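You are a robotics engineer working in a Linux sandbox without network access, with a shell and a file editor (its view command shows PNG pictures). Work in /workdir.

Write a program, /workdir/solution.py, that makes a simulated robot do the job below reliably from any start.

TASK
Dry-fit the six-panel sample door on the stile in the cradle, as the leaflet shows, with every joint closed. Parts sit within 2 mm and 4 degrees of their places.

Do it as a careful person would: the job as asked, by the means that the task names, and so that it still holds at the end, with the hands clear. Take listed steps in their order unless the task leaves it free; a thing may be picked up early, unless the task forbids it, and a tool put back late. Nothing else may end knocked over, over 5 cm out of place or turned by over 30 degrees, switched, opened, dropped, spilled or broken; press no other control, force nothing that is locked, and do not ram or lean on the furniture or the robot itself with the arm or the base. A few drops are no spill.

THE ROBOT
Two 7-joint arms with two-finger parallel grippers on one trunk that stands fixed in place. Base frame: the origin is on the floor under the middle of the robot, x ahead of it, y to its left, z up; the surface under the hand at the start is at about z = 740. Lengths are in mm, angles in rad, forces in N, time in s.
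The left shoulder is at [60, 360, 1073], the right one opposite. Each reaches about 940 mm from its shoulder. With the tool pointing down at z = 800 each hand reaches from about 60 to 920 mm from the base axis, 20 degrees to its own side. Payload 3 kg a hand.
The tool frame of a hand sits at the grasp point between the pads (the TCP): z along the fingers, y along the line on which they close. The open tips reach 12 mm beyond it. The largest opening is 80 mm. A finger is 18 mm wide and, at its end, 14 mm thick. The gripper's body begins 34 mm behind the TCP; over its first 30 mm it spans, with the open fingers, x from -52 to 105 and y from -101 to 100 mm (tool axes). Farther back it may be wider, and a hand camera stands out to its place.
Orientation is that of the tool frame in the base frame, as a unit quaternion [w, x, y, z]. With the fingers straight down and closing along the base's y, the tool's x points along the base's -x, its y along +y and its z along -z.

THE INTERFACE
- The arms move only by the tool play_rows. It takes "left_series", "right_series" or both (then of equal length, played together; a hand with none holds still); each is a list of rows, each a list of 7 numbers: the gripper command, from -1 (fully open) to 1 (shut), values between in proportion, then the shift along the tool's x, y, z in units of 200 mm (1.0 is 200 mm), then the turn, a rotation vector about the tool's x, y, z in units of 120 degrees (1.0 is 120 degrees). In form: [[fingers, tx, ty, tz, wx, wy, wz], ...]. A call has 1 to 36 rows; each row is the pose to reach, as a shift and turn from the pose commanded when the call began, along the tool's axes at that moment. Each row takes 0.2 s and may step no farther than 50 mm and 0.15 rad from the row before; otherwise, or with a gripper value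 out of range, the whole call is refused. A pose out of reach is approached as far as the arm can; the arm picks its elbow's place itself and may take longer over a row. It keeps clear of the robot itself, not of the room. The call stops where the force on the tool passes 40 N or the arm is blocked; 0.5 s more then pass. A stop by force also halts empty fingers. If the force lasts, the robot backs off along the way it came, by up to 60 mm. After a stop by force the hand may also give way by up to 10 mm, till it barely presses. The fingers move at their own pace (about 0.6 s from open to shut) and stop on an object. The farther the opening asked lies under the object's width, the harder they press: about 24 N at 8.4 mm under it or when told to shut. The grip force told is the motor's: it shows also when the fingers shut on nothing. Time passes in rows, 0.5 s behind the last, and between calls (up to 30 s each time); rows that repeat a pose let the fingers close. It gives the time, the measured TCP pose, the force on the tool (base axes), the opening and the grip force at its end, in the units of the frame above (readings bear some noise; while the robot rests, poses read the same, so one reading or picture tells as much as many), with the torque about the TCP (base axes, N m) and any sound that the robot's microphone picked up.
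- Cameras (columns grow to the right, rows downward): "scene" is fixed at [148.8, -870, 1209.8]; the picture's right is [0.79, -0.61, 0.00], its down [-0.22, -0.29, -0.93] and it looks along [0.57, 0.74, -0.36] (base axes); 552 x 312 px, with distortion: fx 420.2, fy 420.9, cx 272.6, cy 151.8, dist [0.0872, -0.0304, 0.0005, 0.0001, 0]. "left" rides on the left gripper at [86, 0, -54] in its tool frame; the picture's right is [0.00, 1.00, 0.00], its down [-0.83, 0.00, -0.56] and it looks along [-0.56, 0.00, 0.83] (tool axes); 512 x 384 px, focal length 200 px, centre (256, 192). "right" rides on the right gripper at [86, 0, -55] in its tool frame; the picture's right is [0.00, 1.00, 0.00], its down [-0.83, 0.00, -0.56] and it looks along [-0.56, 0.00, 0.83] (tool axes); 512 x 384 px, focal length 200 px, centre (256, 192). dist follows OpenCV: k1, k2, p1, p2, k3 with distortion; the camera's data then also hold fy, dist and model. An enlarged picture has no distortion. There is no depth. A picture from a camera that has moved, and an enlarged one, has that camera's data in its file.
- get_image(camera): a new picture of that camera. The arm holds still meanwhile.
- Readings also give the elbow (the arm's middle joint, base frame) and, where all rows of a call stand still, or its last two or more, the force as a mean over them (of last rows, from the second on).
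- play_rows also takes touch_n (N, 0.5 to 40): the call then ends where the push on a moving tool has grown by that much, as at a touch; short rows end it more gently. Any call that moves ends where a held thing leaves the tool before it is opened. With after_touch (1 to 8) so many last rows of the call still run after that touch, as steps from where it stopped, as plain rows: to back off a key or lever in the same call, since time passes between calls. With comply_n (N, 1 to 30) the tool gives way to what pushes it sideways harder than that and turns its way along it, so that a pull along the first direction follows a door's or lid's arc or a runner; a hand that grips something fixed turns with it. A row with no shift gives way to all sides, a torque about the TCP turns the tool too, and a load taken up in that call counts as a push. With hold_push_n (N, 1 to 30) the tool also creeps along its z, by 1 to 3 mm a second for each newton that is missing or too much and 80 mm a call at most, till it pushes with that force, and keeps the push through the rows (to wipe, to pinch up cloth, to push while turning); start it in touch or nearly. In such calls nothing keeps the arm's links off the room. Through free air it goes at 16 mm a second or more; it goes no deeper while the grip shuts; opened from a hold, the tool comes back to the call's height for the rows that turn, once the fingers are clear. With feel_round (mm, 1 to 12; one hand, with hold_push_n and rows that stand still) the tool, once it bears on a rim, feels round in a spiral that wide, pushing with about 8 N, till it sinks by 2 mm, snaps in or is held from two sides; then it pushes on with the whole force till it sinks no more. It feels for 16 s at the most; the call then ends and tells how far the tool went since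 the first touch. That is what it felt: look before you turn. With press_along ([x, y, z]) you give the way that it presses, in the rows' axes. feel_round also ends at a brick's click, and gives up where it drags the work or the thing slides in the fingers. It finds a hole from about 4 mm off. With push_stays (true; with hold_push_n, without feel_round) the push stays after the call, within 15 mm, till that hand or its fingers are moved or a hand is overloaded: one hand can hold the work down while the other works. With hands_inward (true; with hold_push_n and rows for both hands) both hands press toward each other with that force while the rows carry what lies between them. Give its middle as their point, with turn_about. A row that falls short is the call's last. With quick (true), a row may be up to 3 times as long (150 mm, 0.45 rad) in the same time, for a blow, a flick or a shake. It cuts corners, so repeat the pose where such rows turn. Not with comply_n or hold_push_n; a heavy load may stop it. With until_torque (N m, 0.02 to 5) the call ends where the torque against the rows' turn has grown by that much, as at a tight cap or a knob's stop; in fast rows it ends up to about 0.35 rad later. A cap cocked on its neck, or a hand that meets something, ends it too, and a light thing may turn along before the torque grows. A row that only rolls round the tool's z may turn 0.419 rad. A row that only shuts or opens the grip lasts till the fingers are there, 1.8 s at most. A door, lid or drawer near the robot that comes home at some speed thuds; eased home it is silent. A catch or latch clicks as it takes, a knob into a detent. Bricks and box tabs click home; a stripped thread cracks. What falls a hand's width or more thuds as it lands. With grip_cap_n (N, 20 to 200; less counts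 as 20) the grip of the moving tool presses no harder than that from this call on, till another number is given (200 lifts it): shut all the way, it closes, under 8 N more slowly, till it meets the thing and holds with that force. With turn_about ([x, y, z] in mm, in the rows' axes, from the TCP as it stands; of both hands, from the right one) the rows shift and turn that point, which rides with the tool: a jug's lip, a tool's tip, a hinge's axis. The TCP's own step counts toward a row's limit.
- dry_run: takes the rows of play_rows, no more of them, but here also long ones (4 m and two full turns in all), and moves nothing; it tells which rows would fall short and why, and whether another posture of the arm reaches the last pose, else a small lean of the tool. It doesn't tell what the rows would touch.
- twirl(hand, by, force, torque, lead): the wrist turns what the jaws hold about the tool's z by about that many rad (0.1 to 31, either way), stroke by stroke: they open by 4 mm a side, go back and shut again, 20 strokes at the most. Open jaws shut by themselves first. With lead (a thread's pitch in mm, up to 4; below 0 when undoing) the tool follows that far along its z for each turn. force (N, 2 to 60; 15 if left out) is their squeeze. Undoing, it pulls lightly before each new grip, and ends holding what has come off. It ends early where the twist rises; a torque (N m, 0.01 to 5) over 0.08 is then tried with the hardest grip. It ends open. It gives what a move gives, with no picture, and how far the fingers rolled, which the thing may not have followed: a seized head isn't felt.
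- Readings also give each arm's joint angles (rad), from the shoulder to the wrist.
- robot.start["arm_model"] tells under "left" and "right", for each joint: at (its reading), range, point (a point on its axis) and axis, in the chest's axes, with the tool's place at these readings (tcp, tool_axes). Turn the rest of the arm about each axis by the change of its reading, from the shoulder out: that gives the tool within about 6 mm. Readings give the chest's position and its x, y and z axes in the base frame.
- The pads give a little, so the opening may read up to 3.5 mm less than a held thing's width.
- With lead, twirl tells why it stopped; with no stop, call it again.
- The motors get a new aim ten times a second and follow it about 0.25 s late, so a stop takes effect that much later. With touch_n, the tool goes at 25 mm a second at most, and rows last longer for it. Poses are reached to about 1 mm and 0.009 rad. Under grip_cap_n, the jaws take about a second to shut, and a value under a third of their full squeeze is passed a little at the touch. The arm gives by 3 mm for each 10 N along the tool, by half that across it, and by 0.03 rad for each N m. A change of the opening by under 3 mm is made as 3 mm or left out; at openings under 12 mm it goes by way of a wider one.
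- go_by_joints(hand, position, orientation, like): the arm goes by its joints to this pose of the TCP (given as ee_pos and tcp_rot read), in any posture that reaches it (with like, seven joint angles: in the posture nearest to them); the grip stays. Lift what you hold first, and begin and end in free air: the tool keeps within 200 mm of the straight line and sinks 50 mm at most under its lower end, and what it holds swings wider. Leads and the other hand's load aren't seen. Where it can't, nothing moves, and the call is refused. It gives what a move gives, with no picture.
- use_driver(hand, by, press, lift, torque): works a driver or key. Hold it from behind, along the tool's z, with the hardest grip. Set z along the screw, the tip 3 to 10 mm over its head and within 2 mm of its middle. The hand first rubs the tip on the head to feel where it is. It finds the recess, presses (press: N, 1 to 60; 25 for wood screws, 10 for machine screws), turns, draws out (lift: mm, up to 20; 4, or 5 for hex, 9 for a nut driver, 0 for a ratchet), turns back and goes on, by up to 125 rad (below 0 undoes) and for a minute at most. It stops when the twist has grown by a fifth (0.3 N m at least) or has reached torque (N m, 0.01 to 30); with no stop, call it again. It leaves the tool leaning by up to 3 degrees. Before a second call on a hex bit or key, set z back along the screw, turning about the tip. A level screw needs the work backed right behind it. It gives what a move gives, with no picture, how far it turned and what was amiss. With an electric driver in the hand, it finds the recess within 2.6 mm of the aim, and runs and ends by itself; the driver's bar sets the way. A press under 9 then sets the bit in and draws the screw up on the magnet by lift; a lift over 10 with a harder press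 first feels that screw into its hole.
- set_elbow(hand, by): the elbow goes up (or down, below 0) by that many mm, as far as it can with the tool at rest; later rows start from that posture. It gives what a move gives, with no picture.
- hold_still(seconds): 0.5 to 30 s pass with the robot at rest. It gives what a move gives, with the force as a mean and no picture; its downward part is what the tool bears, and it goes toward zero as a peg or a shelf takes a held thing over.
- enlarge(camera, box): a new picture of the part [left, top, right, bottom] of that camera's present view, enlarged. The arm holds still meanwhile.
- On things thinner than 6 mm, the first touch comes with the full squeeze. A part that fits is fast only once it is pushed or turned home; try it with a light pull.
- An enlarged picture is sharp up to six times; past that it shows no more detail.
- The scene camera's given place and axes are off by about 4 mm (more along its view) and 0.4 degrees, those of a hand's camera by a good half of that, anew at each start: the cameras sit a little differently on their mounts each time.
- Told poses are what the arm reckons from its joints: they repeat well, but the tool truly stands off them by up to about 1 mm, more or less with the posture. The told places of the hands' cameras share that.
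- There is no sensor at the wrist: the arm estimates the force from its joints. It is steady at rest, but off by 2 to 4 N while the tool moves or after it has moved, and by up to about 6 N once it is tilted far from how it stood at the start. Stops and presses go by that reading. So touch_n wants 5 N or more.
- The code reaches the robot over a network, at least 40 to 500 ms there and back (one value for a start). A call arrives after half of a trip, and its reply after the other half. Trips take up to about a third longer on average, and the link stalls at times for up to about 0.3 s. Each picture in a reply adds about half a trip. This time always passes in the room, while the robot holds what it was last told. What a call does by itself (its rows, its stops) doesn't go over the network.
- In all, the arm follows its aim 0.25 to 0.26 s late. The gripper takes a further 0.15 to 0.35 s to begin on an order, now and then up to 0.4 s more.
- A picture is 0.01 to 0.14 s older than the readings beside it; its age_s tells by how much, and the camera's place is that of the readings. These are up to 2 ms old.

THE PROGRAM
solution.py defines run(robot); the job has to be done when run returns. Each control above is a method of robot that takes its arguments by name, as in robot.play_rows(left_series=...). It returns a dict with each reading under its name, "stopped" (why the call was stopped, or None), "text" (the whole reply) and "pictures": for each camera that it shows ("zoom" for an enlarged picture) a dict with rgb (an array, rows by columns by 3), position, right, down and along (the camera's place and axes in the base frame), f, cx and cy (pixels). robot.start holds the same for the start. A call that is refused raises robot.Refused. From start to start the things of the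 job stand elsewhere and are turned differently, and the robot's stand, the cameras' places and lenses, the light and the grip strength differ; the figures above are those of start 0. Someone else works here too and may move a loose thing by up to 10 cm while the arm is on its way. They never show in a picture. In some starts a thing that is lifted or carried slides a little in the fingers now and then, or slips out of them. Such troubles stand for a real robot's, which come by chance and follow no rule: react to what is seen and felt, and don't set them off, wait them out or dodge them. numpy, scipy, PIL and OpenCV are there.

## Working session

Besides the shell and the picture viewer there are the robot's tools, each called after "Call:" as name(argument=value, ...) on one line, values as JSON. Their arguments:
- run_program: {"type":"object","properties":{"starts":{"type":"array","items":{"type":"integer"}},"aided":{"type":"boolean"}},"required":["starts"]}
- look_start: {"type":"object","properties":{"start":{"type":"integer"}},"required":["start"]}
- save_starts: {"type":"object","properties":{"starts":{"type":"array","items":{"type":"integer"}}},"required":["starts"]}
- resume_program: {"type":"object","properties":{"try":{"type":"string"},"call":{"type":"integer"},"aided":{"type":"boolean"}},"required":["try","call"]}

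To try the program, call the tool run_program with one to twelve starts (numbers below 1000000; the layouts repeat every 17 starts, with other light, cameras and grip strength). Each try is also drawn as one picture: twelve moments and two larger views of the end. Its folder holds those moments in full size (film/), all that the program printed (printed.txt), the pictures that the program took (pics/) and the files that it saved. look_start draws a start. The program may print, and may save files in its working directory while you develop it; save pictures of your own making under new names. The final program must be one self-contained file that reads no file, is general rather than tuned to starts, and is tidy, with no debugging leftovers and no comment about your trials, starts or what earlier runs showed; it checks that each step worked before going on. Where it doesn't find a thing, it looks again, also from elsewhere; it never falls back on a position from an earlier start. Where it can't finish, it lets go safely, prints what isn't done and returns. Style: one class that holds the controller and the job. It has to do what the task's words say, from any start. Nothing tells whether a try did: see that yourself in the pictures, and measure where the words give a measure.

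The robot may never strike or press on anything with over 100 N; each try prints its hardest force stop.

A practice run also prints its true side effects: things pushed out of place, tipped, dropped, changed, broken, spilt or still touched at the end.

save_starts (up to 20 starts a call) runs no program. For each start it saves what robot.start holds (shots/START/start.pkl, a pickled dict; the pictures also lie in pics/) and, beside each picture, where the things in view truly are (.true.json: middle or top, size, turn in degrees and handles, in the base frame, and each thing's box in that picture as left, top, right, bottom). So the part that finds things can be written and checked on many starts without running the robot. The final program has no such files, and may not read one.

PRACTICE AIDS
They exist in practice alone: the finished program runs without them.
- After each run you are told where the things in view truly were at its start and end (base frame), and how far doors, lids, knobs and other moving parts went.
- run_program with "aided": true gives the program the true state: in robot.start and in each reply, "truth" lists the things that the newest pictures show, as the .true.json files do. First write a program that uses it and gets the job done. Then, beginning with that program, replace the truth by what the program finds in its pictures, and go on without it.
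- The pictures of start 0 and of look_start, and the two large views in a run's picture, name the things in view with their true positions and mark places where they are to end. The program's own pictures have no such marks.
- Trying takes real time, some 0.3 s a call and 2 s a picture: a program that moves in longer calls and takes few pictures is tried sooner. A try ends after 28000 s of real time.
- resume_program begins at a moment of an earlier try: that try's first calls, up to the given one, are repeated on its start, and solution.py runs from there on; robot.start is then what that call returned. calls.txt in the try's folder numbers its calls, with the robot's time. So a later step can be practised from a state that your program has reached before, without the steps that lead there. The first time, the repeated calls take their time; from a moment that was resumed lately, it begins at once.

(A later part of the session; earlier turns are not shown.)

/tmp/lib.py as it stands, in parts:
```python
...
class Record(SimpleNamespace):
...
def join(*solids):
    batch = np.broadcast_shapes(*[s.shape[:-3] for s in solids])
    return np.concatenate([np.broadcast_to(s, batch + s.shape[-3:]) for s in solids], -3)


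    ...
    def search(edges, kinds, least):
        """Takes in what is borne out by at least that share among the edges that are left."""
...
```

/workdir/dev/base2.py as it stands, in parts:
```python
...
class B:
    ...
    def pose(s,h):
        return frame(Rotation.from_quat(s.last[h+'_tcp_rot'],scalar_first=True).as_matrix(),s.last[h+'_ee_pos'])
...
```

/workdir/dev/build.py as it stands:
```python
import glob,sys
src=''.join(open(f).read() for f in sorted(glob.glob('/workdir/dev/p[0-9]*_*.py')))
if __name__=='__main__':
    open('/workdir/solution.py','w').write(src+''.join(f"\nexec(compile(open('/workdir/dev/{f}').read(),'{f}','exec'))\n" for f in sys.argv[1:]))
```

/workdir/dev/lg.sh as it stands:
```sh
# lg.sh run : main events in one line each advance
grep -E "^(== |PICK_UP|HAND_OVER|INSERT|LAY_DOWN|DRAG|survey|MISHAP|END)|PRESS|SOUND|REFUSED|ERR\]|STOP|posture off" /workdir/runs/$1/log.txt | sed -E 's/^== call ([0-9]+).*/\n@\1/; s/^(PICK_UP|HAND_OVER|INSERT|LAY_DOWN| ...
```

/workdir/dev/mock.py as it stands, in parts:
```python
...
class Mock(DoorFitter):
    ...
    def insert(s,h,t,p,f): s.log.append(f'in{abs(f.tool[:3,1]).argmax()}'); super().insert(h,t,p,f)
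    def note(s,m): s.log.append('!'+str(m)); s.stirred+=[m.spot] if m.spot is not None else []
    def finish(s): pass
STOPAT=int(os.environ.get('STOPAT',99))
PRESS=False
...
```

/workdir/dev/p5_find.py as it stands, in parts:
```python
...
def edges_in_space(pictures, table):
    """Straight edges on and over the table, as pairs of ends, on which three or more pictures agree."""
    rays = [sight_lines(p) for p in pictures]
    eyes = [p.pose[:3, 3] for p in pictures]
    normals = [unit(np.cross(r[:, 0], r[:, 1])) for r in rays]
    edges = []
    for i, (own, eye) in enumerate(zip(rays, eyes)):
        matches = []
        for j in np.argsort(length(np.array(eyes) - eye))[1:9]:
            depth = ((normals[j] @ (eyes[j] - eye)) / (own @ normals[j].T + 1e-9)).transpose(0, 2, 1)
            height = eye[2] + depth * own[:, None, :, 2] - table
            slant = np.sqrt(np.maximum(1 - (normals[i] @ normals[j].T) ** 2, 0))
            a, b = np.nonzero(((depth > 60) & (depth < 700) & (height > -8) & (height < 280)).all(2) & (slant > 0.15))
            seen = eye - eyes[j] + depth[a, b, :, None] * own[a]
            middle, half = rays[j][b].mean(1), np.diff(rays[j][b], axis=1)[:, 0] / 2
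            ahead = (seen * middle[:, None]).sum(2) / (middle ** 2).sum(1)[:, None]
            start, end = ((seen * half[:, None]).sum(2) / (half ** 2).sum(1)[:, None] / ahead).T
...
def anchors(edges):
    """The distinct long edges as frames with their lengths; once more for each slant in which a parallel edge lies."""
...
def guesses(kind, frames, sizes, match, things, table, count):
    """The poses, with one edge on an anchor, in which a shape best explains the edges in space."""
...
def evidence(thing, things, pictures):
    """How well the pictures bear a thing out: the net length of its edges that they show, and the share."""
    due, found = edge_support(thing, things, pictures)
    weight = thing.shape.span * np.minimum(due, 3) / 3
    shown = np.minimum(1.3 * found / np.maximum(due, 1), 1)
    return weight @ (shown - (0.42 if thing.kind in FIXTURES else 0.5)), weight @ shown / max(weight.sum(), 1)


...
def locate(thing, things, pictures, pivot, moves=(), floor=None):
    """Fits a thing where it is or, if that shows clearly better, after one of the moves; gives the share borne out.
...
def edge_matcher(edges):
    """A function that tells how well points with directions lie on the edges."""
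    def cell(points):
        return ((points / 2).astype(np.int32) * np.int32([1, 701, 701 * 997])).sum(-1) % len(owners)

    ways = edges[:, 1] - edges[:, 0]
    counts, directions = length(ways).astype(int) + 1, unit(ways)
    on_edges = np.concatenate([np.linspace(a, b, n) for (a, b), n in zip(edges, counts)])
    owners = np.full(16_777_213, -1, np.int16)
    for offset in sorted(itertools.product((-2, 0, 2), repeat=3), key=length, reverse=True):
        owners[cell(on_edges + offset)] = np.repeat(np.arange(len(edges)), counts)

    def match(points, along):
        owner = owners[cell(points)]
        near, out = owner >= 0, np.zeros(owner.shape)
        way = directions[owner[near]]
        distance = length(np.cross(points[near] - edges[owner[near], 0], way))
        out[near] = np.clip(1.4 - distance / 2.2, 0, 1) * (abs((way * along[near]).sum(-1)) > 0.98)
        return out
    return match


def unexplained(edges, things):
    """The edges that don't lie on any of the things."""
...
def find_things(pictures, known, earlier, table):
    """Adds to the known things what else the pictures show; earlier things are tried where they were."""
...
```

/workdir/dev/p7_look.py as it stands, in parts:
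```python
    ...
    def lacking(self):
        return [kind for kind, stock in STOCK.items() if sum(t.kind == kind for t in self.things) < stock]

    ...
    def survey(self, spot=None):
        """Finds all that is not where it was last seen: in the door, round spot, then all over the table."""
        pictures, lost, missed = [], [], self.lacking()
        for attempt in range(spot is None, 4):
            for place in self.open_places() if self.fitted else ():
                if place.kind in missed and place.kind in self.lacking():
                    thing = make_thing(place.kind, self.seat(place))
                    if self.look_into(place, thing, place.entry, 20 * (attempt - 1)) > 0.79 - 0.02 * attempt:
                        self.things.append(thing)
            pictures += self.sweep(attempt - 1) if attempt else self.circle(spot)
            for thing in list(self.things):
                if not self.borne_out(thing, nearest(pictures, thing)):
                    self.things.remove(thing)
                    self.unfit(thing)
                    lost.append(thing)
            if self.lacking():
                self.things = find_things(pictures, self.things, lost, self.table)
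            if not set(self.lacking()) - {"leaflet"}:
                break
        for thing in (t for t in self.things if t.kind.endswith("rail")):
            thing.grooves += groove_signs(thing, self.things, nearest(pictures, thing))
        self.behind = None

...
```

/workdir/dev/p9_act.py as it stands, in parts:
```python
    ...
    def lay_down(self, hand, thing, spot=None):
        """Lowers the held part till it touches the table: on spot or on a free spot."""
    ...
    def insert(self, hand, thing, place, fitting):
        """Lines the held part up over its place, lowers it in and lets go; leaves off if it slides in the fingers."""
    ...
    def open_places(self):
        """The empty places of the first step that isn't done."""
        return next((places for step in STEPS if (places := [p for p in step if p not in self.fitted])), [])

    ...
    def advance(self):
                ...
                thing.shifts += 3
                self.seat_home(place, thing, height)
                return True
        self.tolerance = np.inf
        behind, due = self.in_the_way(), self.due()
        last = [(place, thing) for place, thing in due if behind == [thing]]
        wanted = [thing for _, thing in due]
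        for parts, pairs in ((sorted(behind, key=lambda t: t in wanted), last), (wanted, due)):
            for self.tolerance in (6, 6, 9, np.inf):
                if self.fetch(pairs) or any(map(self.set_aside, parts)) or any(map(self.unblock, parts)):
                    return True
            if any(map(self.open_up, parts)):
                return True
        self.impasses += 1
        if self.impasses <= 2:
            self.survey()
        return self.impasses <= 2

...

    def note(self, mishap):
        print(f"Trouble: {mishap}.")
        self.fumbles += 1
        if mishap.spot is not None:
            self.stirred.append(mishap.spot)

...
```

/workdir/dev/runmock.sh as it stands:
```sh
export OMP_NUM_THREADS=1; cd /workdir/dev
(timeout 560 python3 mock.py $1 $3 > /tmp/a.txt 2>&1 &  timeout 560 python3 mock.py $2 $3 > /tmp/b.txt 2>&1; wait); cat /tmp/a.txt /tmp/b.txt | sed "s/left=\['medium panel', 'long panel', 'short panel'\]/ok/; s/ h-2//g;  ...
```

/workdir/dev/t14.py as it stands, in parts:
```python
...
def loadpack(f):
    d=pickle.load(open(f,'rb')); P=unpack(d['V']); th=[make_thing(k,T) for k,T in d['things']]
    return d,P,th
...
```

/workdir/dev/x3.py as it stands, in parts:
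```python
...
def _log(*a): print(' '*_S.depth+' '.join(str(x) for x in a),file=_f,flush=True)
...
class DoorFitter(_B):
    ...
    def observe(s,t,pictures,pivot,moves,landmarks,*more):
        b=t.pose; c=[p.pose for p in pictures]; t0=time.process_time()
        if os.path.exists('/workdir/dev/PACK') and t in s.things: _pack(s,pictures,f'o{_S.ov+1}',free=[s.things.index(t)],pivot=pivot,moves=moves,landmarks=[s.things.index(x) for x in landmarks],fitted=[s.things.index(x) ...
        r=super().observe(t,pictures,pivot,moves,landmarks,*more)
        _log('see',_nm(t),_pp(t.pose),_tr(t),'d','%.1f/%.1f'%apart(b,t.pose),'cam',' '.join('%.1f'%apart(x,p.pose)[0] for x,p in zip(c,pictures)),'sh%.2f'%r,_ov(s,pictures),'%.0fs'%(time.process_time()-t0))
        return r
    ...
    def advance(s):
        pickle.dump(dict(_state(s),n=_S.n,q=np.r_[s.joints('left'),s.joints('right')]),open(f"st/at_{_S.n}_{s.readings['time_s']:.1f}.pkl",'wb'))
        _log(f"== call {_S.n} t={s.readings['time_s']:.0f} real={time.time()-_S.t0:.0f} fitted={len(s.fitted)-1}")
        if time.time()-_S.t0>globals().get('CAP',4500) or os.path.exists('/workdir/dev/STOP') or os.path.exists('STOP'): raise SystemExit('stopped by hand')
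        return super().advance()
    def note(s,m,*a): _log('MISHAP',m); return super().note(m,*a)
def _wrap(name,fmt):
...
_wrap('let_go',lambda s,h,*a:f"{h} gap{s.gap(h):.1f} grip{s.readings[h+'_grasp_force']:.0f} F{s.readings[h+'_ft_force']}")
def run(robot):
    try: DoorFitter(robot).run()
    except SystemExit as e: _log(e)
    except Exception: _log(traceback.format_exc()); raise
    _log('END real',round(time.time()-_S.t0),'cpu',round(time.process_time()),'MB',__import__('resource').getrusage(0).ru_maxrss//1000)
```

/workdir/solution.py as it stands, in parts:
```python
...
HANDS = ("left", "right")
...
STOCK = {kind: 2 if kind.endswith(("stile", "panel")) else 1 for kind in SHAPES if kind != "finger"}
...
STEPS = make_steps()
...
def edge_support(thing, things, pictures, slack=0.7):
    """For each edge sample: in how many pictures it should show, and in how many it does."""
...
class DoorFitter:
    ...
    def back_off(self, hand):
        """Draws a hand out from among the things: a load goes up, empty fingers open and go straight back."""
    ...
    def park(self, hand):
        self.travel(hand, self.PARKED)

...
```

```bash
cd /workdir; bash dev/lg.sh 026_start86 | cut -c1-2500; grep -n "passed its limit\|blocked" runs/026_start86/log.txt | cut -c1-220
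```

```text
 @0 survey | @127 pk l stile lay l stile ERR stile ov12 | @259 pk l stile | @282 in l stile ERR stile ov14 ERR stile ov16 | @336 pk l topR | @359 in l topR ERR topR ov19 ERR topR ov20 ERR topR ov21 | @412 pk l friezeR | @438 in l friezeR ERR friezeR ov23 ERR friezeR ov24 | @474 pk l lockR | @495 in l lockR ERR lockR ov26 ERR lockR ov27 | @536 pk l bottomR | @564 ho l bottomR ERR bottomR ov29 ERR bottomR ov31 | @601 ho r bottomR ERR bottomR ov32 | @633 in l bottomR ERR bottomR ov34 ERR bottomR ov36 ERR bottomR ov38 ERR bottomR ov40 | @719 pk r medP | @745 ho r medP ERR medP ov42 ERR medP ov44 | @781 in l medP ERR medP ov46 ERR medP ov48 ERR medP ov50 ERR medP ov52 | @869 pk r longP | @892 ho r longP ERR longP ov54 | @929 in l longP ERR longP ov56 ERR longP ov57 ERR longP ov58 ERR longP ov59 | @988 pk r shortP | @1011 ho r shortP ERR shortP ov61 | @1047 in l shortP ERR shortP ov63 ERR shortP ov65 ERR shortP ov67 | @1118 pk r shortM | @1142 in r shortM ERR shortM ov69 ERR shortM ov71 ERR shortM ov73 ERR shortM ov75 | @1228 pk l longM | @1255 in l longM ERR longM ov77 ERR longM ov79 ERR longM ov81 ERR longM ov83 | @1340 DRAG r medM stop5 #1356 play_rows right {'hold_push_n': 7} F [0.4, -0.7, 1.6] [ 544.9 -217.4  778.3] STOP stopped in r #1357 play_rows right {'hold_push_n': 7} F [1.6, -0.1, 1.5] [ 546.1 -207.8  778.5] STOP stopped in r | @1358 survey DRAG r medM ERR medM ov85 stop5 #1419 play_rows right {'hold_push_n': 7} F [0.7, 0.3, 0.4] [ 548.1 -211.6  779.4] STOP stopped in ro #1420 play_rows right {'hold_push_n': 7} F [-1.2, 0.5, 0.5] [ 548.9 -198.2  779.2] STOP stopped in r | @1421 survey DRAG r medM ERR medM ov86 stop5 #1484 play_rows right {'hold_push_n': 7} F [-0.7, 0.1, -0.5] [ 549.8 -202.4  778.7] STOP stopped in  | @1486 survey DRAG r medM ERR medM ov87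 stop5 | @1550 survey pk l medM ERR medM ov88 | @1622 in l medM ERR medM ov89 ERR medM ov91 ERR medM ov93 | @1693 pk l longP | @1717 in l longP ERR longP ov95 | @1746 in l longP ERR longP ov97 ERR longP ov99 ERR longP ov101 | @1814 pk r shortP | @1839 in r shortP ERR shortP ov103 ERR shortP ov105 ERR shortP ov107 ERR shortP ov109 | @1924 pk r medP | @1948 ho r medP ERR medP ov111 | @1985 in l medP ERR medP ov113 ERR medP ov115 ERR medP ov117 refused ERR medP ov119 | @2075 pk l stile ERR stile ov120 | @2099 in l stile END real 2242 cpu 122 MB 508 
206: #1356 play_rows right {'hold_push_n': 7} F [0.4, -0.7, 1.6] [ 544.9 -217.4  778.3] STOP stopped in row 18 (right hand): the force on the tool passed its limit at 40 N (the readings are from after th
207: #1357 play_rows right {'hold_push_n': 7} F [1.6, -0.1, 1.5] [ 546.1 -207.8  778.5] STOP stopped in row 10 (right hand): the force on the tool passed its limit at 40 N (the readings are from after th
214: #1419 play_rows right {'hold_push_n': 7} F [0.7, 0.3, 0.4] [ 548.1 -211.6  779.4] STOP stopped in row 9 (right hand): the force on the tool passed its limit at 40 N (the readings are from after the
215: #1420 play_rows right {'hold_push_n': 7} F [-1.2, 0.5, 0.5] [ 548.9 -198.2  779.2] STOP stopped in row 12 (right hand): the force on the tool passed its limit at 40 N (the readings are from after th
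222: #1484 play_rows right {'hold_push_n': 7} F [-0.7, 0.1, -0.5] [ 549.8 -202.4  778.7] STOP stopped in row 9 (right hand): the force on the tool passed its limit at 40 N (the readings are from after the
```

```bash
cd /workdir; sed -n 199,236p runs/026_start86/log.txt | cut -c1-250; grep -h " see " runs/026_start86/log.txt | sed -n '10,16p;40,44p' | cut -c1-170
```

```text
 LET_GO left gap21.5 grip44 F[-0.6, -1.0, 2.2]
 SEAT_HOME longM from 61.6
  see longM (821.2 62.7 844.1|-89.3 0.1 0.5) [true [569.0, -21.0, 753.0] y-138.0 t0 ERR] d 1.4/0.8 cam 1.0 sh0.99 ov83 0s
== call 1340 t=1598 real=1405 fitted=10
DRAG right medM o20.0 [-0. 90.][-0. 90.] z[ 0.  0. -1.]
 see medM (545.3 -255.3 752.4|-88.9 -0.0 0.5) [true [545.0, -255.0, 753.0] y-89.0 t0] d 0.5/0.6 cam 0.6 sh0.98 ov84 0s
 #1355 play_rows right {'touch_n': 5} F [0.0, 0.1, 0.9] [ 544.8 -254.8  778.7] STOP stopped in row 5 (right hand): the force on the tool changed by as much as was asked; the commanded pose now l
 #1356 play_rows right {'hold_push_n': 7} F [0.4, -0.7, 1.6] [ 544.9 -217.4  778.3] STOP stopped in row 18 (right hand): the force on the tool passed its limit at 40 N (the readings are from after th
 #1357 play_rows right {'hold_push_n': 7} F [1.6, -0.1, 1.5] [ 546.1 -207.8  778.5] STOP stopped in row 10 (right hand): the force on the tool passed its limit at 40 N (the readings are from after th
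== call 1358 t=1634 real=1426 fitted=10
survey (array([ 546.29, -207.77,  752.4 ]),)
lacking [] stile[820 100 767] cradle[819 100 767] panel holder[ 665 -254  754] rail holder[679 445 752] leaflet[1009 -319  877] stile[701  95 755] bottomR[819 271 846] friezeR[820  -8 846] lockR[820 141 846] topR[820 -84 846] longP[820  63 807] longM
DRAG right medM o20.0 [-0. 60.][-0. 60.] z[ 0.  0. -1.]
 see medM (547.1 -216.0 753.2|-88.8 0.4 0.8) [true [545.0, -255.0, 753.0] y-89.0 t0 ERR] d 0.8/0.2 cam 1.3 sh0.96 ov85 0s
 #1418 play_rows right {'touch_n': 5} F [0.9, 0.8, 0.2] [ 546.9 -216.2  779.3] STOP stopped in row 6 (right hand): the force on the tool changed by as much as was asked; the commanded pose now l
 #1419 play_rows right {'hold_push_n': 7} F [0.7, 0.3, 0.4] [ 548.1 -211.6  779.4] STOP stopped in row 9 (right hand): the force on the tool passed its limit at 40 N (the readings are from after the
 #1420 play_rows right {'hold_push_n': 7} F [-1.2, 0.5, 0.5] [ 548.9 -198.2  779.2] STOP stopped in row 12 (right hand): the force on the tool passed its limit at 40 N (the readings are from after th
== call 1421 t=1708 real=1481 fitted=10
survey (array([ 548.9 , -198.15,  753.19]),)
lacking [] stile[820 100 767] cradle[819 100 767] panel holder[ 666 -254  753] rail holder[679 445 752] leaflet[1009 -319  877] stile[700  95 756] bottomR[819 271 846] friezeR[820  -8 846] lockR[820 141 846] topR[820 -84 846] longP[820  63 807] longM
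DRAG right medM o20.0 [-0. 60.][-0. 60.] z[ 0.  0. -1.]
 see medM (548.7 -205.8 752.3|-89.1 0.2 1.0) [true [545.0, -255.0, 753.0] y-89.0 t0 ERR] d 0.6/0.3 cam 1.3 sh0.97 ov86 0s
 #1483 play_rows right {'touch_n': 5} F [-0.6, 0.8, 0.4] [ 548.2 -205.5  778.9] STOP stopped in row 6 (right hand): the force on the tool changed by as much as was asked; the commanded pose now l
 #1484 play_rows right {'hold_push_n': 7} F [-0.7, 0.1, -0.5] [ 549.8 -202.4  778.7] STOP stopped in row 9 (right hand): the force on the tool passed its limit at 40 N (the readings are from after the
 #1485 play_rows right {'hold_push_n': 7} F [-0.4, -3.2, 9.1] [ 550.  -172.3  778.6] 
== call 1486 t=1785 real=1541 fitted=10
survey (array([ 550.03, -172.21,  752.28]),)
lacking [] stile[820 100 767] cradle[819 100 767] panel holder[ 666 -254  753] rail holder[679 445 752] leaflet[1009 -319  877] stile[701  96 755] bottomR[819 271 846] friezeR[820  -8 846] lockR[820 141 846] topR[820 -84 846] longP[820  63 807] longM
DRAG right medM o20.0 [-0. 30.][-0. 30.] z[ 0.  0. -1.]
 see medM (550.3 -179.1 752.5|-89.1 0.4 0.6) [true [545.0, -255.0, 753.0] y-89.0 t0 ERR] d 1.0/0.4 cam 1.2 sh0.99 ov87 0s
 #1548 play_rows right {'touch_n': 5} F [-0.3, 0.5, -0.4] [ 550.5 -179.4  778.8] STOP stopped in row 7 (right hand): the force on the tool changed by as much as was asked; the commanded pose now l
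 #1549 play_rows right {'hold_push_n': 7} F [-1.8, -4.4, 7.0] [ 551.5 -150.4  778.6] 
== call 1550 t=1855 real=1597 fitted=10
survey (array([ 551.34, -150.42,  752.54]),)
lacking [] stile[820 100 767] cradle[819 100 767] panel holder[ 665 -254  754] rail holder[679 445 752] leaflet[1009 -319  877] stile[701  95 756] bottomR[819 271 846] friezeR[820  -8 846] lockR[820 141 846] topR[820 -84 846] longP[820  63 807] longM
PICK_UP left medM ax1 at[-31.   0.   5.] z[ 0.  0. -1.] c0.8 lean0
 see medM (550.7 -150.1 752.6|-89.4 -0.1 0.5) [true [545.0, -255.0, 753.0] y-89.0 t0 ERR] d 0.6/0.2 cam 1.2 sh0.97 ov88 0s
 CLOSE_ON left medM
  see stile (820.5 100.5 766.0|-89.9 -0.0 -0.0) [true [716.0, 100.0, 827.0] y-89.0 t169 ERR] d 0.6/0.0 cam 0.9 0.7 sh0.96 ov16,17 0s
 see topR (605.5 580.7 749.8|107.3 0.1 -89.9) [true [607.0, 580.0, 751.0] y107.0 t90] d 0.8/0.2 cam 1.7 sh0.96 ov18 0s
 see topR (820.3 -83.5 866.0|-89.9 0.0 1.7) [true [537.0, 235.0, 751.0] y-100.0 t90 ERR] d 4.1/1.8 cam 1.1 sh0.93 ov19 0s
 see topR (821.4 -83.9 869.9|-89.9 -0.1 0.4) [true [537.0, 235.0, 751.0] y-100.0 t90 ERR] d 1.3/0.2 cam 1.2 sh0.92 ov20 0s
  see topR (820.7 -83.8 844.5|-89.6 0.0 -0.0) [true [537.0, 235.0, 751.0] y-100.0 t90 ERR] d 0.6/0.3 cam 1.5 sh0.98 ov21 0s
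 see friezeR (537.1 234.6 749.4|80.6 -0.4 -89.7) [true [537.0, 235.0, 751.0] y-100.0 t90] d 1.3/0.5 cam 0.8 sh0.96 ov22 0s
 see friezeR (819.6 -7.0 869.6|-90.0 -0.0 0.3) [true [537.0, 235.0, 751.0] y-100.0 t90 ERR] d 1.2/0.3 cam 0.9 sh0.94 ov23 0s
 see longP (820.2 63.2 943.5|-90.0 -0.2 180.0) [true [740.0, -180.0, 779.0] y-90.0 t0 ERR] d 1.1/0.1 cam 1.0 sh0.96 ov58 0s
  see longP (820.2 64.4 806.9|-90.1 -0.0 -0.1) [true [740.0, -180.0, 779.0] y-90.0 t0 ERR] d 0.8/0.2 cam 1.4 sh0.91 ov59 1s
 see shortP (590.3 -330.3 778.1|90.0 -0.1 0.0) [true [590.0, -330.0, 779.0] y-90.0 t0] d 0.6/0.2 cam 0.9 sh0.98 ov60 0s
 see shortP (649.9 64.5 880.6|30.5 28.9 53.2) [true [665.0, -195.0, 779.0] y-90.0 t0 ERR] d 1.0/0.2 cam 1.1 1.0 sh0.90 ov61,62 0s
 see shortP (820.3 -46.0 963.2|-90.2 -0.4 179.8) [true [740.0, -180.0, 779.0] y-90.0 t0 ERR] d 1.2/0.8 cam 0.9 1.1 sh0.95 ov63,64 0s
```

View /workdir/runs/026_start86/ov/85.jpg

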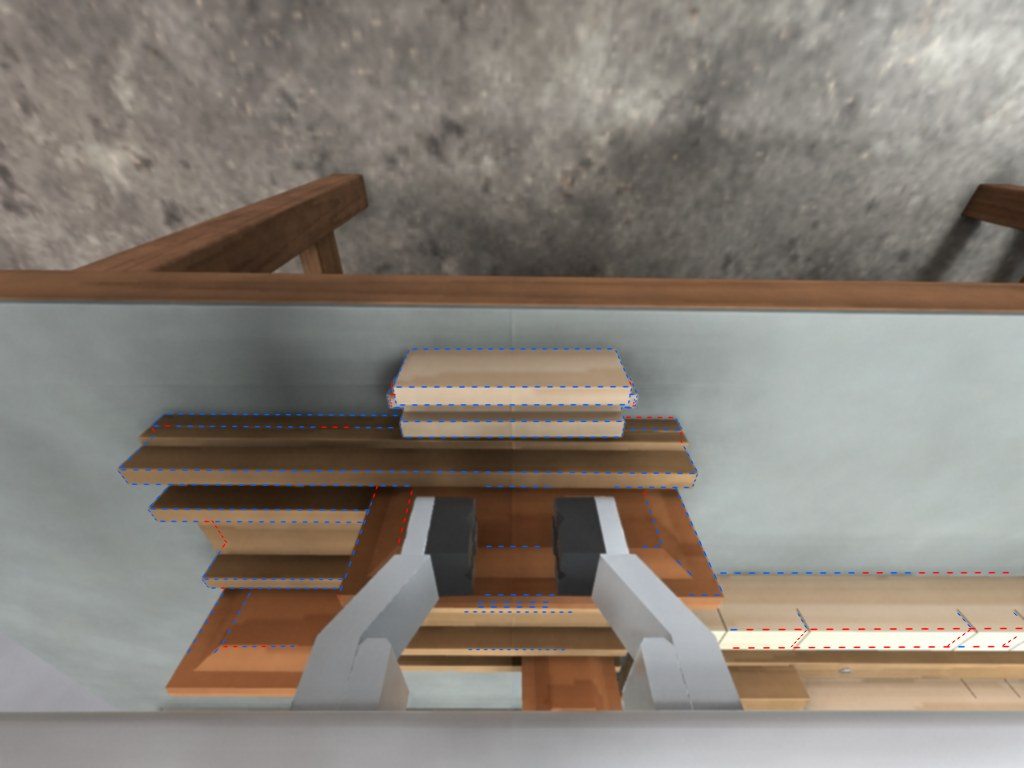

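```bash
cd /workdir; python3 - <<'EOF'
import glob,re
for f in sorted(glob.glob('runs/0[12]*/log.txt')):
    s=open(f).read()
    for b in s.split('== call')[1:]:
        m=re.search(r'^DRAG (.*)$',b,re.M)
        if m:
            r=re.findall(r"hold_push_n.*F \[(.*?)\] \[(.*?)\] ?(STOP)?",b[m.start():])
            print(f[5:16],re.sub(r'\s+',' ',m[1])[:72],'|',' '.join('STOP' if x[2] else '%.0f/%.0f'%(eval('(%s)'%x[0])[2],(lambda v:(v[0]**2+v[1]**2)**.5)(eval(x[0]))) for x in r))
EOF
```

```text
018_start56 left stile [ 0. 120.][ 0. 120.] z[ 0.6 0. -0.8] | 8/4
018_start56 left lockR [-30. -60.][ -60. -120.] z[ 0. 0. -1.] | 7/1 5/3
019_start51 left bottomR o20 [ 0. 150.][-40. 150.] z[ 0.4 -0.1 -0.9] | 6/5 8/4 6/1
019_start51 left topR o20 [ -0. -60.][ -0. -60.] z[ 0. 0. -1.] | 6/4
019_start51 left lockR o20 [0. 0.][-20. 0.] z[ 0. 0. -1.] | 1/1
019_start51 left bottomR o20 [ 0. 60.][-20. 60.] z[ 0.3 -0.1 -1. ] | 8/1 7/2
019_start51 left lockR o20 [-10. 30.][-20. 60.] z[ 0. 0. -1.] | 6/2 8/3
019_start51 right lockR o20 [ -0. -300.][ -0. -300.] z[ 0.4 0.2 -0.9] | 6/1 6/1 4/4
019_start51 left lockR o20 [-10. 135.][-19. 270.] z[ 0.4 -0.2 -0.9] | 8/5 6/3 5/2 6/3
019_start57 left shortM o0 [0. 0.][-60. 0.] z[ 0.3 0.3 -0.9] | 7/3
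019_start63 left topR o20 [-0. 60.][-0. 60.] z[ 0.3 -0.1 -1. ] | 6/1
019_start63 left longM o20 [ 0. 300.][ 0. 300.] z[ 0.5 -0.2 -0.8] | 7/3 7/3 7/1
019_start63 left shortM o20 [ -0. 300.][-40. 300.] z[ 0.6 0.1 -0.8] | 6/2 6/7 STOP 14/6
019_start63 left longM o20 [0. 0.][20. 0.] z[ 0.3 0.1 -1. ] | 2/2
019_start63 left shortM o20 [-20. 60.][-40. 120.] z[ 0.5 0. -0.8] | 6/3 7/3
019_start63 left shortM o20 [-0. 30.][-0. 30.] z[ 0.3 -0.1 -1. ] | 6/2
019_start63 left shortM o20 [-0. 30.][-0. 30.] z[ 0.3 0. -1. ] | 8/4
019_start64 left stile o20 [-10. 60.][-20. 120.] z[ 0.6 0. -0.8] | 7/4 8/5
020_start52 right medM o20 [-0. 90.][-0. 90.] z[ 0. 0. -1.] | 8/3 7/5
020_start53 left friezeR o20 [-10. 15.][-20. 30.] z[ 0.5 0.1 -0.8] | 7/5 6/3
020_start53 left friezeR o20 [0. 0.][-20. -0.] z[ 0.4 0.1 -0.9] | 8/2
020_start58 left longM o20 [ 0. 240.][ 0. 240.] z[ 0.4 -0.1 -0.9] | 6/1 8/0 8/3 7/4 6/5
020_start58 left longM o20 [ 0. 180.][ 0. 180.] z[ 0.4 -0.1 -0.9] | 6/1 6/2 7/2 5/4
020_start58 left lockR o20 [0. 0.][-20. 0.] z[ 0. 0. -1.] | 5/4
020_start58 left shortM o20 [0. 0.][-20. 0.] z[ 0. 0. -1.] | 5/3
023_start60 left bottomR o20 [0. 0.][-20. 0.] z[ 0.5 0.1 -0.8] | 6/5
023_start60 left stile o20 [ 0. 180.][ 0. 180.] z[ 0.4 -0.1 -0.9] | 8/5 6/3 7/5 7/2
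023_start61 left bottomR o20 [0. 0.][-20. -0.] z[ 0. 0. -1.] | 5/3
023_start62 left bottomR o20 [-40. 90.][-80. 180.] z[ 0.5 0.2 -0.8] | 7/6 7/5 8/5 6/6
023_start65 left topR o20 [ -10. -105.][ -20. -210.] z[ 0. 0. -1.] | 6/2 7/2 6/0 7/2 8/2 8/3
024_start77 left bottomR o20 [0. 0.][-20. 0.] z[ 0.5 0.1 -0.8] | 6/2
024_start77 left stile o20 [ -0. 180.][ -0. 180.] z[ 0.4 -0.1 -0.9] | 6/4 5/2 6/2 6/5
024_start77 left stile o20 [-0. 30.][-0. 30.] z[ 0.4 -0.1 -0.9] | 6/0
024_start77 right longP o20 [0. 0.][-20. 0.] z[ 0. 0. -1.] | 2/1
024_start77 right longP o20 [-20. 15.][-40. 30.] z[ 0.1 -0. -1. ] | 6/3 7/2
024_start78 left longP o20 [0. 0.][-20. 0.] z[ 0. 0. -1.] | 6/3
024_start79 left bottomR o20 [-40. 90.][-80. 180.] z[ 0.5 0.2 -0.8] | 8/1 6/3 7/4 6/3
024_start79 left bottomR o20 [0. 0.][-40. 0.] z[ 0.3 0.1 -1. ] | 7/2
024_start82 left topR o20 [ -10. -105.][ -20. -210.] z[ 0. 0. -1.] | 9/2 6/2 8/4 6/5 6/4 9/2
024_start82 left longP o20 [0. 0.][-40. 0.] z[ 0. 0. -1.] | 7/1
024_start82 left medM o20 [0. 0.][20. 0.] z[ 0. 0. -1.] | 7/4
024_start82 left medM o20 [0. 0.][20. 0.] z[ 0. 0. -1.] | 6/4
025_start68 left bottomR o20 [ 0. 150.][-40. 150.] z[ 0.4 -0.1 -0.9] | 6/1 7/1 6/2 6/1 6/4
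025_start68 left topR o20 [ -0. -60.][ -0. -60.] z[ 0. 0. -1.] | 6/3 7/3
025_start68 left lockR o20 [0. 0.][-20. 0.] z[ 0. 0. -1.] | -0/2
025_start68 left lockR o20 [-10. 15.][-20. 30.] z[ 0. 0. -1.] | 6/4 7/3
025_start75 left longM o20 [ -0. 240.][ -0. 240.] z[ 0.5 -0.1 -0.8] | 7/1 6/2 7/1 8/2 7/3
025_start80 left topR o20 [ 0. 60.][ 0. 60.] z[ 0.3 -0.1 -1. ] | 6/1 7/5
025_start80 left longM o20 [ 0. 300.][ 0. 300.] z[ 0.5 0. -0.8] | 8/2 7/5 5/3 6/2 6/2 7/5
025_start80 left shortM o20 [ 0. 300.][-40. 300.] z[ 0.6 0.1 -0.8] | 4/4 7/3 6/3 6/0 7/5
025_start80 left shortM o20 [ 0. 150.][-40. 150.] z[ 0.5 0. -0.8] | 8/3 7/4 6/4 7/4 6/4
026_start81 left stile o20.0 [-10. 60.][-20. 120.] z[ 0.6 0. -0.8] | 9/2 8/1 6/2 6/1
026_start86 right medM o20.0 [-0. 90.][-0. 90.] z[ 0. 0. -1.] | STOP STOP
026_start86 right medM o20.0 [-0. 60.][-0. 60.] z[ 0. 0. -1.] | STOP STOP
026_start86 right medM o20.0 [-0. 60.][-0. 60.] z[ 0. 0. -1.] | STOP 9/3
026_start86 right medM o20.0 [-0. 30.][-0. 30.] z[ 0. 0. -1.] | 7/5
026_start90 left lockR o20.0 [-30. -60.][ -60. -120.] z[ 0. 0. -1.] | 7/5 7/3 6/0 7/2
026_start91 left shortM o20.0 [ 0. 30.][ 0. 30.] z[ 0.3 -0.7 -0.7] | 6/3
026_start91 left shortM o20.0 [0. 0.][-40. 0.] z[ 0.3 -0.5 -0.8] | 7/2
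```

```bash
cd /workdir/dev; export OMP_NUM_THREADS=1; cat > /tmp/e5.py <<'EOF'
import sys; sys.path.insert(0,'/workdir/dev'); from ed import *
f='p5_find.py'
sub(f,"        matches = []\n","        matches = [np.zeros((0, 5))]\n")
sub(f,"    on_edges = np.concatenate([np.linspace(a, b, n) for (a, b), n in zip(edges, counts)])\n",
      "    on_edges = np.concatenate([np.zeros((0, 3))] + [np.linspace(a, b, n) for (a, b), n in zip(edges, counts)])\n")
f='p7_look.py'
sub(f,"            if self.lacking():\n                self.things = find","            if self.lacking() and len(pictures) > 2:\n                self.things = find")
f='p9_act.py'
sub(f,"""            for self.tolerance in (6, 6, 9, np.inf):
                if self.fetch""","""            for tolerance in (6, 6, 9, np.inf):
                self.tolerance = tolerance
                if self.fetch""")
cut(f,"    def note(self","def run(robot)",'''    def note(self, trouble):
        print(f"Trouble: {trouble}.")
        self.fumbles += 1
        if isinstance(trouble, Mishap) and trouble.spot is not None:
            self.stirred.append(trouble.spot)

    def finish(self):
        """Lays down what is still held, clears the hands and says what isn't done."""
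        for hand in HANDS * 2:
            try:
                self.back_off(hand)
                if hand in self.held:
                    self.lay_down(hand, self.held[hand][0])
                self.park(hand)
            except Exception as trouble:
                self.note(trouble)
        undone = [place.kind for step in STEPS for place in step if place not in self.fitted]
        print(f"Not fitted: {', '.join(undone)}." if undone else "The door is fitted.")

    def run(self):
        """Goes on step by step; after any trouble it takes stock and plans anew, till there is no way left."""
        troubles = 0
        for _ in range(150):
            try:
                if troubles > 20 or not self.open_places() or not self.advance():
                    break
            except Exception as trouble:
                self.note(trouble)
                troubles += 1
        self.finish()


''')
sub('x3.py',"def note(s,m,*a): _log('MISHAP',m);","def note(s,m,*a): _log('MISHAP',m,'' if isinstance(m,Mishap) else 'BUG '+traceback.format_exc());")
sub('mock.py',"def note(s,m): s.log","def note(s,m):\n        if not isinstance(m,Mishap): raise m\n        s.log")
EOF
python3 /tmp/e5.py; python3 build.py; awk 'length>120' ../solution.py; cat > t32.py <<'EOF'
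from t14 import *
f=sorted(glob.glob('runs/026_start86/st/circle*.pkl'))[0]
d,P,th=loadpack(f); known=[t for t in th if t.kind!='medium muntin']
for n in (6,3,2,1,0):
    try: r=find_things(P[:n],known,[],740.); print(n,len(r)-len(known),[(t.kind,t.pose[:3,3].round()) for t in r[len(known):]])
    except Exception as e: import traceback; print(n,traceback.format_exc()[-400:])
e=np.zeros((0,2,3)); m=edge_matcher(unexplained(e,th)); fr=anchors(e); print([guesses(k,*fr,m,th,740.,8) for k in STOCK])
print([len(edge_support(t,th,[])[0]) for t in th[:1]], evidence(th[5],th,[]), locate(th[5],th,[],th[5].pose))
EOF
cd /workdir; PYTHONPATH=dev python3 dev/t32.py 2>&1 | tail -30
```

```text
Traceback (most recent call last):
  File "/workdir/dev/t32.py", line 1, in <module>
    from t14 import *
  File "/workdir/dev/t14.py", line 1, in <module>
    from mock import *
  File "/workdir/dev/mock.py", line 1, in <module>
    from util import *
  File "/workdir/dev/util.py", line 2, in <module>
    G=lib(); globals().update(G)
  File "/workdir/dev/data.py", line 7, in lib
    g={}; exec(compile(build.src,'/tmp/lib.py','exec'),g)
          ~~~~^^^^^^^^^^^^^^^^^^^^^^^^^^^^^^^^^^^^^^^^^^^
  File "/tmp/lib.py", line 10, in <module>
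    import cv2
ModuleNotFoundError: No module named 'cv2'
```

```bash
cd /workdir; export OMP_NUM_THREADS=1; python3 dev/t32.py 2>&1 | tail -30
```

```text
6 1 [('medium muntin', array([ 548., -216.,  752.]))]
3 1 [('medium muntin', array([ 547., -216.,  752.]))]
2 0 []
1 0 []
0 res, known)
    ~~~~~~^^^^^^^^^^^^^^^^^^^^^^^^^
  File "/tmp/lib.py", line 913, in adjust
    fit(movers, things, things, pictures, reaches)
    ~~~^^^^^^^^^^^^^^^^^^^^^^^^^^^^^^^^^^^^^^^^^^^
  File "/tmp/lib.py", line 425, in fit
    prior = np.concatenate([m.spread for m in movers]) ** -2.0
            ~~~~~~~~~~~~~~^^^^^^^^^^^^^^^^^^^^^^^^^^^^
ValueError: need at least one array to concatenate

[[], [], [], [], [], [], [], [], [], [], [], [], [], [], []]
[472] (np.float64(0.0), np.float64(0.0)) 0.0
```

```bash
cd /workdir; W=90 bash dev/runmock.sh 0,7 5,13; python3 dev/build.py; grep -n "open(\|exec(\|truth\|pickle" solution.py; tail -5 solution.py; md5sum solution.py; cp solution.py dev/final1.py; rm -rf runs/024*/pics runs/025*/pics
```

```text
L0 16s legs309 left=[] | stile r1c1 aside[684 -49 ]  | drag bottomR l20 0 [ -0 150 ][-40 1
L7 20s legs313 left=[] | drag longM l20 0 [ -0 240 ][ -0 240 ]  | stile r1c1 aside[703 78 
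L5 16s legs350 left=[] | stile l1c1 aside[558 367 ]  | drag lockR l20 0 [-30 -60 ][ -60 -1
L13 19s legs368 left=[] | medM l1c1 aside[645 631 ] | topR l0c1 aside[775 630 ]  | friezeR
        self.finish()


def run(robot):
    DoorFitter(robot).run()
afda3455067e659f287be0aef08ea49b  solution.py
```

Call:
run_program(starts=[100,101,102,103,104])

```text
start 100: the program ran to its end; ended at 2523 s after 2695 calls; force stops 0; side effects: none; picture: runs/027_start100/film.png
truly, at the start (base frame, mm): door stile middle [723.0, 30.0, 756.0], turned -89.0 degrees; bottom door rail middle [622.0, 346.0, 831.0], turned -88.0 degrees; lock door rail middle [935.0, 438.0, 751.0], turned 75.0 degrees; frieze door rail middle [709.0, 556.0, 751.0], turned 127.0 degrees; top door rail middle [758.0, 560.0, 774.0], turned -53.0 degrees; medium raised panel middle [738.0, -277.0, 779.0], turned -99.0 degrees; medium raised panel middle [719.0, -395.0, 779.0], turned -99.0 degrees; medium muntin middle [548.0, -267.0, 753.0], turned 90.0 degrees; long raised panel middle [661.0, -280.0, 779.0], turned -99.0 degrees; long raised panel middle [796.0, -392.0, 779.0], turned -99.0 degrees; long muntin middle [635.0, 84.0, 753.0], turned -57.0 degrees; short raised panel middle [643.0, -398.0, 779.0], turned -99.0 degrees; short raised panel middle [814.0, -273.0, 779.0], turned -99.0 degrees; short muntin middle [572.0, -129.0, 753.0], turned -158.0 degrees; door stile middle [756.0, 142.0, 751.0], turned -90.0 degrees; panel holder middle [728.0, -336.0, 754.0], turned -99.0 degrees
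truly, at the end (base frame, mm): door stile middle [820.0, 49.0, 926.0], turned -90.0 degrees; bottom door rail middle [820.0, 220.0, 847.0], turned -91.0 degrees; lock door rail middle [820.0, 91.0, 847.0], turned -90.0 degrees; frieze door rail middle [820.0, -59.0, 847.0], turned -90.0 degrees; top door rail middle [820.0, -135.0, 847.0], turned -90.0 degrees; medium raised panel middle [820.0, 153.0, 809.0], turned -90.0 degrees; medium raised panel middle [820.0, 152.0, 884.0], turned 90.0 degrees; medium muntin middle [820.0, 153.0, 846.0], turned 90.0 degrees; long raised panel middle [820.0, 13.0, 884.0], turned 90.0 degrees; long raised panel middle [820.0, 11.0, 809.0], turned 90.0 degrees; long muntin middle [820.0, 13.0, 846.0], turned 90.0 degrees; short raised panel middle [820.0, -97.0, 809.0], turned -90.0 degrees; short raised panel middle [819.0, -96.0, 884.0], turned -90.0 degrees; short muntin middle [820.0, -97.0, 846.0], turned -91.0 degrees; door stile middle [820.0, 50.0, 768.0], turned -90.0 degrees
Trouble: the short muntin is not where it should be.
The door is fitted.

start 101: the program ran to its end; ended at 1973 s after 1921 calls; force stops 0; side effects: none; picture: runs/027_start101/film.png
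truly, at the start (base frame, mm): door stile middle [716.0, 200.0, 756.0], turned -90.0 degrees; bottom door rail middle [615.0, 207.0, 751.0], turned -118.0 degrees; lock door rail middle [777.0, 644.0, 751.0], turned 179.0 degrees; frieze door rail middle [539.0, 411.0, 751.0], turned 74.0 degrees; top door rail middle [805.0, 465.0, 751.0], turned -53.0 degrees; medium raised panel middle [665.0, -95.0, 779.0], turned -90.0 degrees; medium raised panel middle [665.0, -215.0, 779.0], turned -90.0 degrees; medium muntin middle [645.0, 31.0, 753.0], turned 89.0 degrees; long raised panel middle [590.0, -110.0, 779.0], turned -90.0 degrees; long raised panel middle [740.0, -200.0, 779.0], turned -90.0 degrees; long muntin middle [604.0, 346.0, 753.0], turned 20.0 degrees; short raised panel middle [590.0, -230.0, 779.0], turned -90.0 degrees; short raised panel middle [740.0, -80.0, 779.0], turned -90.0 degrees; short muntin middle [663.0, 246.0, 753.0], turned -2.0 degrees; door stile middle [896.0, 218.0, 766.0], turned -134.0 degrees; panel holder middle [665.0, -155.0, 754.0], turned -90.0 degrees
truly, at the end (base frame, mm): door stile middle [820.0, 200.0, 926.0], turned -90.0 degrees; bottom door rail middle [820.0, 371.0, 847.0], turned -90.0 degrees; lock door rail middle [820.0, 241.0, 847.0], turned 90.0 degrees; frieze door rail middle [819.0, 92.0, 847.0], turned -90.0 degrees; top door rail middle [819.0, 16.0, 847.0], turned -90.0 degrees; medium raised panel middle [820.0, 302.0, 809.0], turned -90.0 degrees; medium raised panel middle [820.0, 302.0, 884.0], turned -90.0 degrees; medium muntin middle [820.0, 303.0, 846.0], turned -90.0 degrees; long raised panel middle [820.0, 163.0, 809.0], turned 90.0 degrees; long raised panel middle [820.0,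 163.0, 884.0], turned -90.0 degrees; long muntin middle [819.0, 163.0, 846.0], turned 90.0 degrees; short raised panel middle [819.0, 54.0, 809.0], turned 90.0 degrees; short raised panel middle [819.0, 54.0, 884.0], turned -90.0 degrees; short muntin middle [819.0, 54.0, 846.0], turned -90.0 degrees; door stile middle [820.0, 200.0, 768.0], turned -90.0 degrees; rail holder middle [680.0, 545.0, 754.0], turned -90.0 degrees
The door is fitted.

start 102: the program ran to its end; ended at 2167 s after 2205 calls; force stops 1, the hardest at 40 N; side effects: none; picture: runs/027_start102/film.png
truly, at the start (base frame, mm): door stile middle [712.0, 0.0, 756.0], turned -89.0 degrees; bottom door rail middle [887.0, 172.0, 757.0], turned -177.0 degrees; lock door rail middle [770.0, 90.0, 764.0], turned -171.0 degrees; frieze door rail middle [635.0, 213.0, 751.0], turned -63.0 degrees; top door rail middle [743.0, 44.0, 755.0], turned 116.0 degrees; medium raised panel middle [767.0, -366.0, 779.0], turned -115.0 degrees; medium raised panel middle [716.0, -475.0, 779.0], turned -115.0 degrees; medium muntin middle [602.0, -130.0, 753.0], turned -141.0 degrees; long raised panel middle [693.0, -348.0, 779.0], turned -115.0 degrees; long raised panel middle [791.0, -493.0, 779.0], turned -115.0 degrees; long muntin middle [574.0, 104.0, 753.0], turned -141.0 degrees; short raised panel middle [642.0, -456.0, 779.0], turned -115.0 degrees; short raised panel middle [842.0, -384.0, 779.0], turned -115.0 degrees; short muntin middle [620.0, -26.0, 753.0], turned 136.0 degrees; door stile middle [820.0, 0.0, 768.0], turned -90.0 degrees; panel holder middle [742.0, -420.0, 754.0], turned -115.0 degrees
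truly, at the end (base frame, mm): door stile middle [820.0, 0.0, 926.0], turned -90.0 degrees; bottom door rail middle [820.0, 171.0, 847.0], turned -90.0 degrees; lock door rail middle [820.0, 41.0, 847.0], turned -90.0 degrees; frieze door rail middle [820.0, -108.0, 847.0], turned 90.0 degrees; top door rail middle [820.0, -184.0, 847.0], turned -90.0 degrees; medium raised panel middle [820.0, 104.0, 884.0], turned 90.0 degrees; medium raised panel middle [820.0, 104.0, 809.0], turned -90.0 degrees; medium muntin middle [820.0, 103.0, 846.0], turned 90.0 degrees; long raised panel middle [820.0, -37.0, 884.0], turned 90.0 degrees; long raised panel middle [820.0, -38.0, 809.0], turned 90.0 degrees; long muntin middle [820.0, -37.0, 846.0], turned -90.0 degrees; short raised panel middle [820.0, -146.0, 809.0], turned -90.0 degrees; short raised panel middle [820.0, -147.0, 884.0], turned -90.0 degrees; short muntin middle [820.0, -146.0, 846.0], turned -90.0 degrees; door stile middle [820.0, 0.0, 768.0], turned -90.0 degrees
Trouble: the medium panel slipped out of the right hand.
The door is fitted.

start 103: the program ran to its end; ended at 2237 s after 2116 calls; force stops 2, the hardest at 40 N; side effects: none; picture: runs/027_start103/film.png
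truly, at the start (base frame, mm): door stile middle [715.0, 100.0, 756.0], turned -90.0 degrees; bottom door rail middle [870.0, 540.0, 768.0], turned 5.0 degrees; lock door rail middle [844.0, 376.0, 751.0], turned -95.0 degrees; frieze door rail middle [537.0, 235.0, 751.0], turned -100.0 degrees; top door rail middle [607.0, 580.0, 751.0], turned 107.0 degrees; medium raised panel middle [665.0, -195.0, 779.0], turned -90.0 degrees; medium raised panel middle [665.0, -315.0, 779.0], turned -90.0 degrees; medium muntin middle [545.0, -255.0, 753.0], turned -89.0 degrees; long raised panel middle [590.0, -210.0, 779.0], turned -90.0 degrees; long raised panel middle [740.0, -300.0, 779.0], turned -90.0 degrees; long muntin middle [544.0, 326.0, 753.0], turned -79.0 degrees; short raised panel middle [590.0, -330.0, 779.0], turned -90.0 degrees; short raised panel middle [740.0, -180.0, 779.0], turned -90.0 degrees; short muntin middle [569.0, -21.0, 753.0], turned -138.0 degrees; door stile middle [658.0, 100.0, 756.0], turned -91.0 degrees; panel holder middle [665.0, -255.0, 754.0], turned -90.0 degrees
truly, at the end (base frame, mm): door stile middle [820.0, 100.0, 926.0], turned -90.0 degrees; bottom door rail middle [820.0, 271.0, 847.0], turned -90.0 degrees; lock door rail middle [820.0, 141.0, 847.0], turned 90.0 degrees; frieze door rail middle [820.0, -8.0, 847.0], turned 90.0 degrees; top door rail middle [820.0, -84.0, 847.0], turned -90.0 degrees; medium raised panel middle [819.0, 203.0, 884.0], turned -90.0 degrees; medium raised panel middle [820.0, 203.0, 809.0], turned 90.0 degrees; medium muntin middle [819.0, 203.0, 846.0], turned -90.0 degrees; long raised panel middle [819.0, 62.0, 884.0], turned -90.0 degrees; long raised panel middle [820.0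, 63.0, 809.0], turned 90.0 degrees; long muntin middle [820.0, 63.0, 846.0], turned -90.0 degrees; short raised panel middle [820.0, -46.0, 809.0], turned 89.0 degrees; short raised panel middle [819.0, -47.0, 884.0], turned -90.0 degrees; short muntin middle [820.0, -46.0, 846.0], turned 90.0 degrees; door stile middle [820.0, 100.0, 768.0], turned -90.0 degrees; rail holder middle [680.0, 445.0, 754.0], turned -90.0 degrees
The door is fitted.

start 104: the program ran to its end; ended at 2000 s after 1912 calls; force stops 0; side effects: none; picture: runs/027_start104/film.png
truly, at the start (base frame, mm): door stile middle [709.0, 124.0, 756.0], turned -92.0 degrees; bottom door rail middle [638.0, 467.0, 779.0], turned 71.0 degrees; lock door rail middle [715.0, 648.0, 751.0], turned 72.0 degrees; frieze door rail middle [912.0, 433.0, 751.0], turned -9.0 degrees; top door rail middle [882.0, 339.0, 757.0], turned 71.0 degrees; medium raised panel middle [764.0, -236.0, 779.0], turned -121.0 degrees; medium raised panel middle [702.0, -339.0, 779.0], turned -121.0 degrees; medium muntin middle [626.0, 78.0, 753.0], turned -177.0 degrees; long raised panel middle [692.0, -211.0, 779.0], turned -121.0 degrees; long raised panel middle [774.0, -365.0, 779.0], turned -121.0 degrees; long muntin middle [613.0, 293.0, 753.0], turned -5.0 degrees; short raised panel middle [630.0, -314.0, 779.0], turned -121.0 degrees; short raised panel middle [836.0, -262.0, 779.0], turned -121.0 degrees; short muntin middle [585.0, 208.0, 753.0], turned 100.0 degrees; door stile middle [820.0, 100.0, 768.0], turned -90.0 degrees; panel holder middle [733.0, -288.0, 754.0], turned -121.0 degrees
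truly, at the end (base frame, mm): door stile middle [820.0, 100.0, 926.0], turned -90.0 degrees; bottom door rail middle [820.0, 270.0, 847.0], turned -90.0 degrees; lock door rail middle [820.0, 141.0, 847.0], turned -90.0 degrees; frieze door rail middle [820.0, -9.0, 847.0], turned 90.0 degrees; top door rail middle [820.0, -85.0, 847.0], turned -90.0 degrees; medium raised panel middle [820.0, 202.0, 884.0], turned -90.0 degrees; medium raised panel middle [820.0, 202.0, 809.0], turned -90.0 degrees; medium muntin middle [820.0, 203.0, 846.0], turned 90.0 degrees; long raised panel middle [820.0, 62.0, 884.0], turned -90.0 degrees; long raised panel middle [820.0, 62.0, 809.0], turned 90.0 degrees; long muntin middle [820.0, 62.0, 846.0], turned 90.0 degrees; short raised panel middle [820.0, -46.0, 809.0], turned 90.0 degrees; short raised panel middle [819.0, -47.0, 884.0], turned -90.0 degrees; short muntin middle [820.0, -47.0, 846.0], turned 90.0 degrees; door stile middle [820.0, 100.0, 768.0], turned -90.0 degrees; rail holder middle [696.0, 441.0, 754.0], turned -90.0 degrees
The door is fitted.
```

```bash
cd /workdir; md5sum solution.py dev/final1.py; ls runs | tail -6; ls runs/027_start102; cat runs/027_start10*/printed.txt; head -3 runs/027_start102/calls.txt; ls runs/027_start102/film
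```

```text
afda3455067e659f287be0aef08ea49b  solution.py
afda3455067e659f287be0aef08ea49b  dev/final1.py
026_start91
027_start100
027_start101
027_start102
027_start103
027_start104
calls.txt
film
film.png
pics
printed.txt
solution.py
Trouble: the short muntin is not where it should be.
The door is fitted.
The door is fitted.
Trouble: the medium panel slipped out of the right hand.
The door is fitted.
The door is fitted.
The door is fitted.
1 1.4 s go_by_joints
2 2.8 s go_by_joints
3 5.0 s go_by_joints
00_0s.png
01_48s.png
02_122s.png
03_199s.png
04_316s.png
05_495s.png
06_804s.png
07_989s.png
08_1219s.png
09_1501s.png
10_1846s.png
11_2167s.png
```

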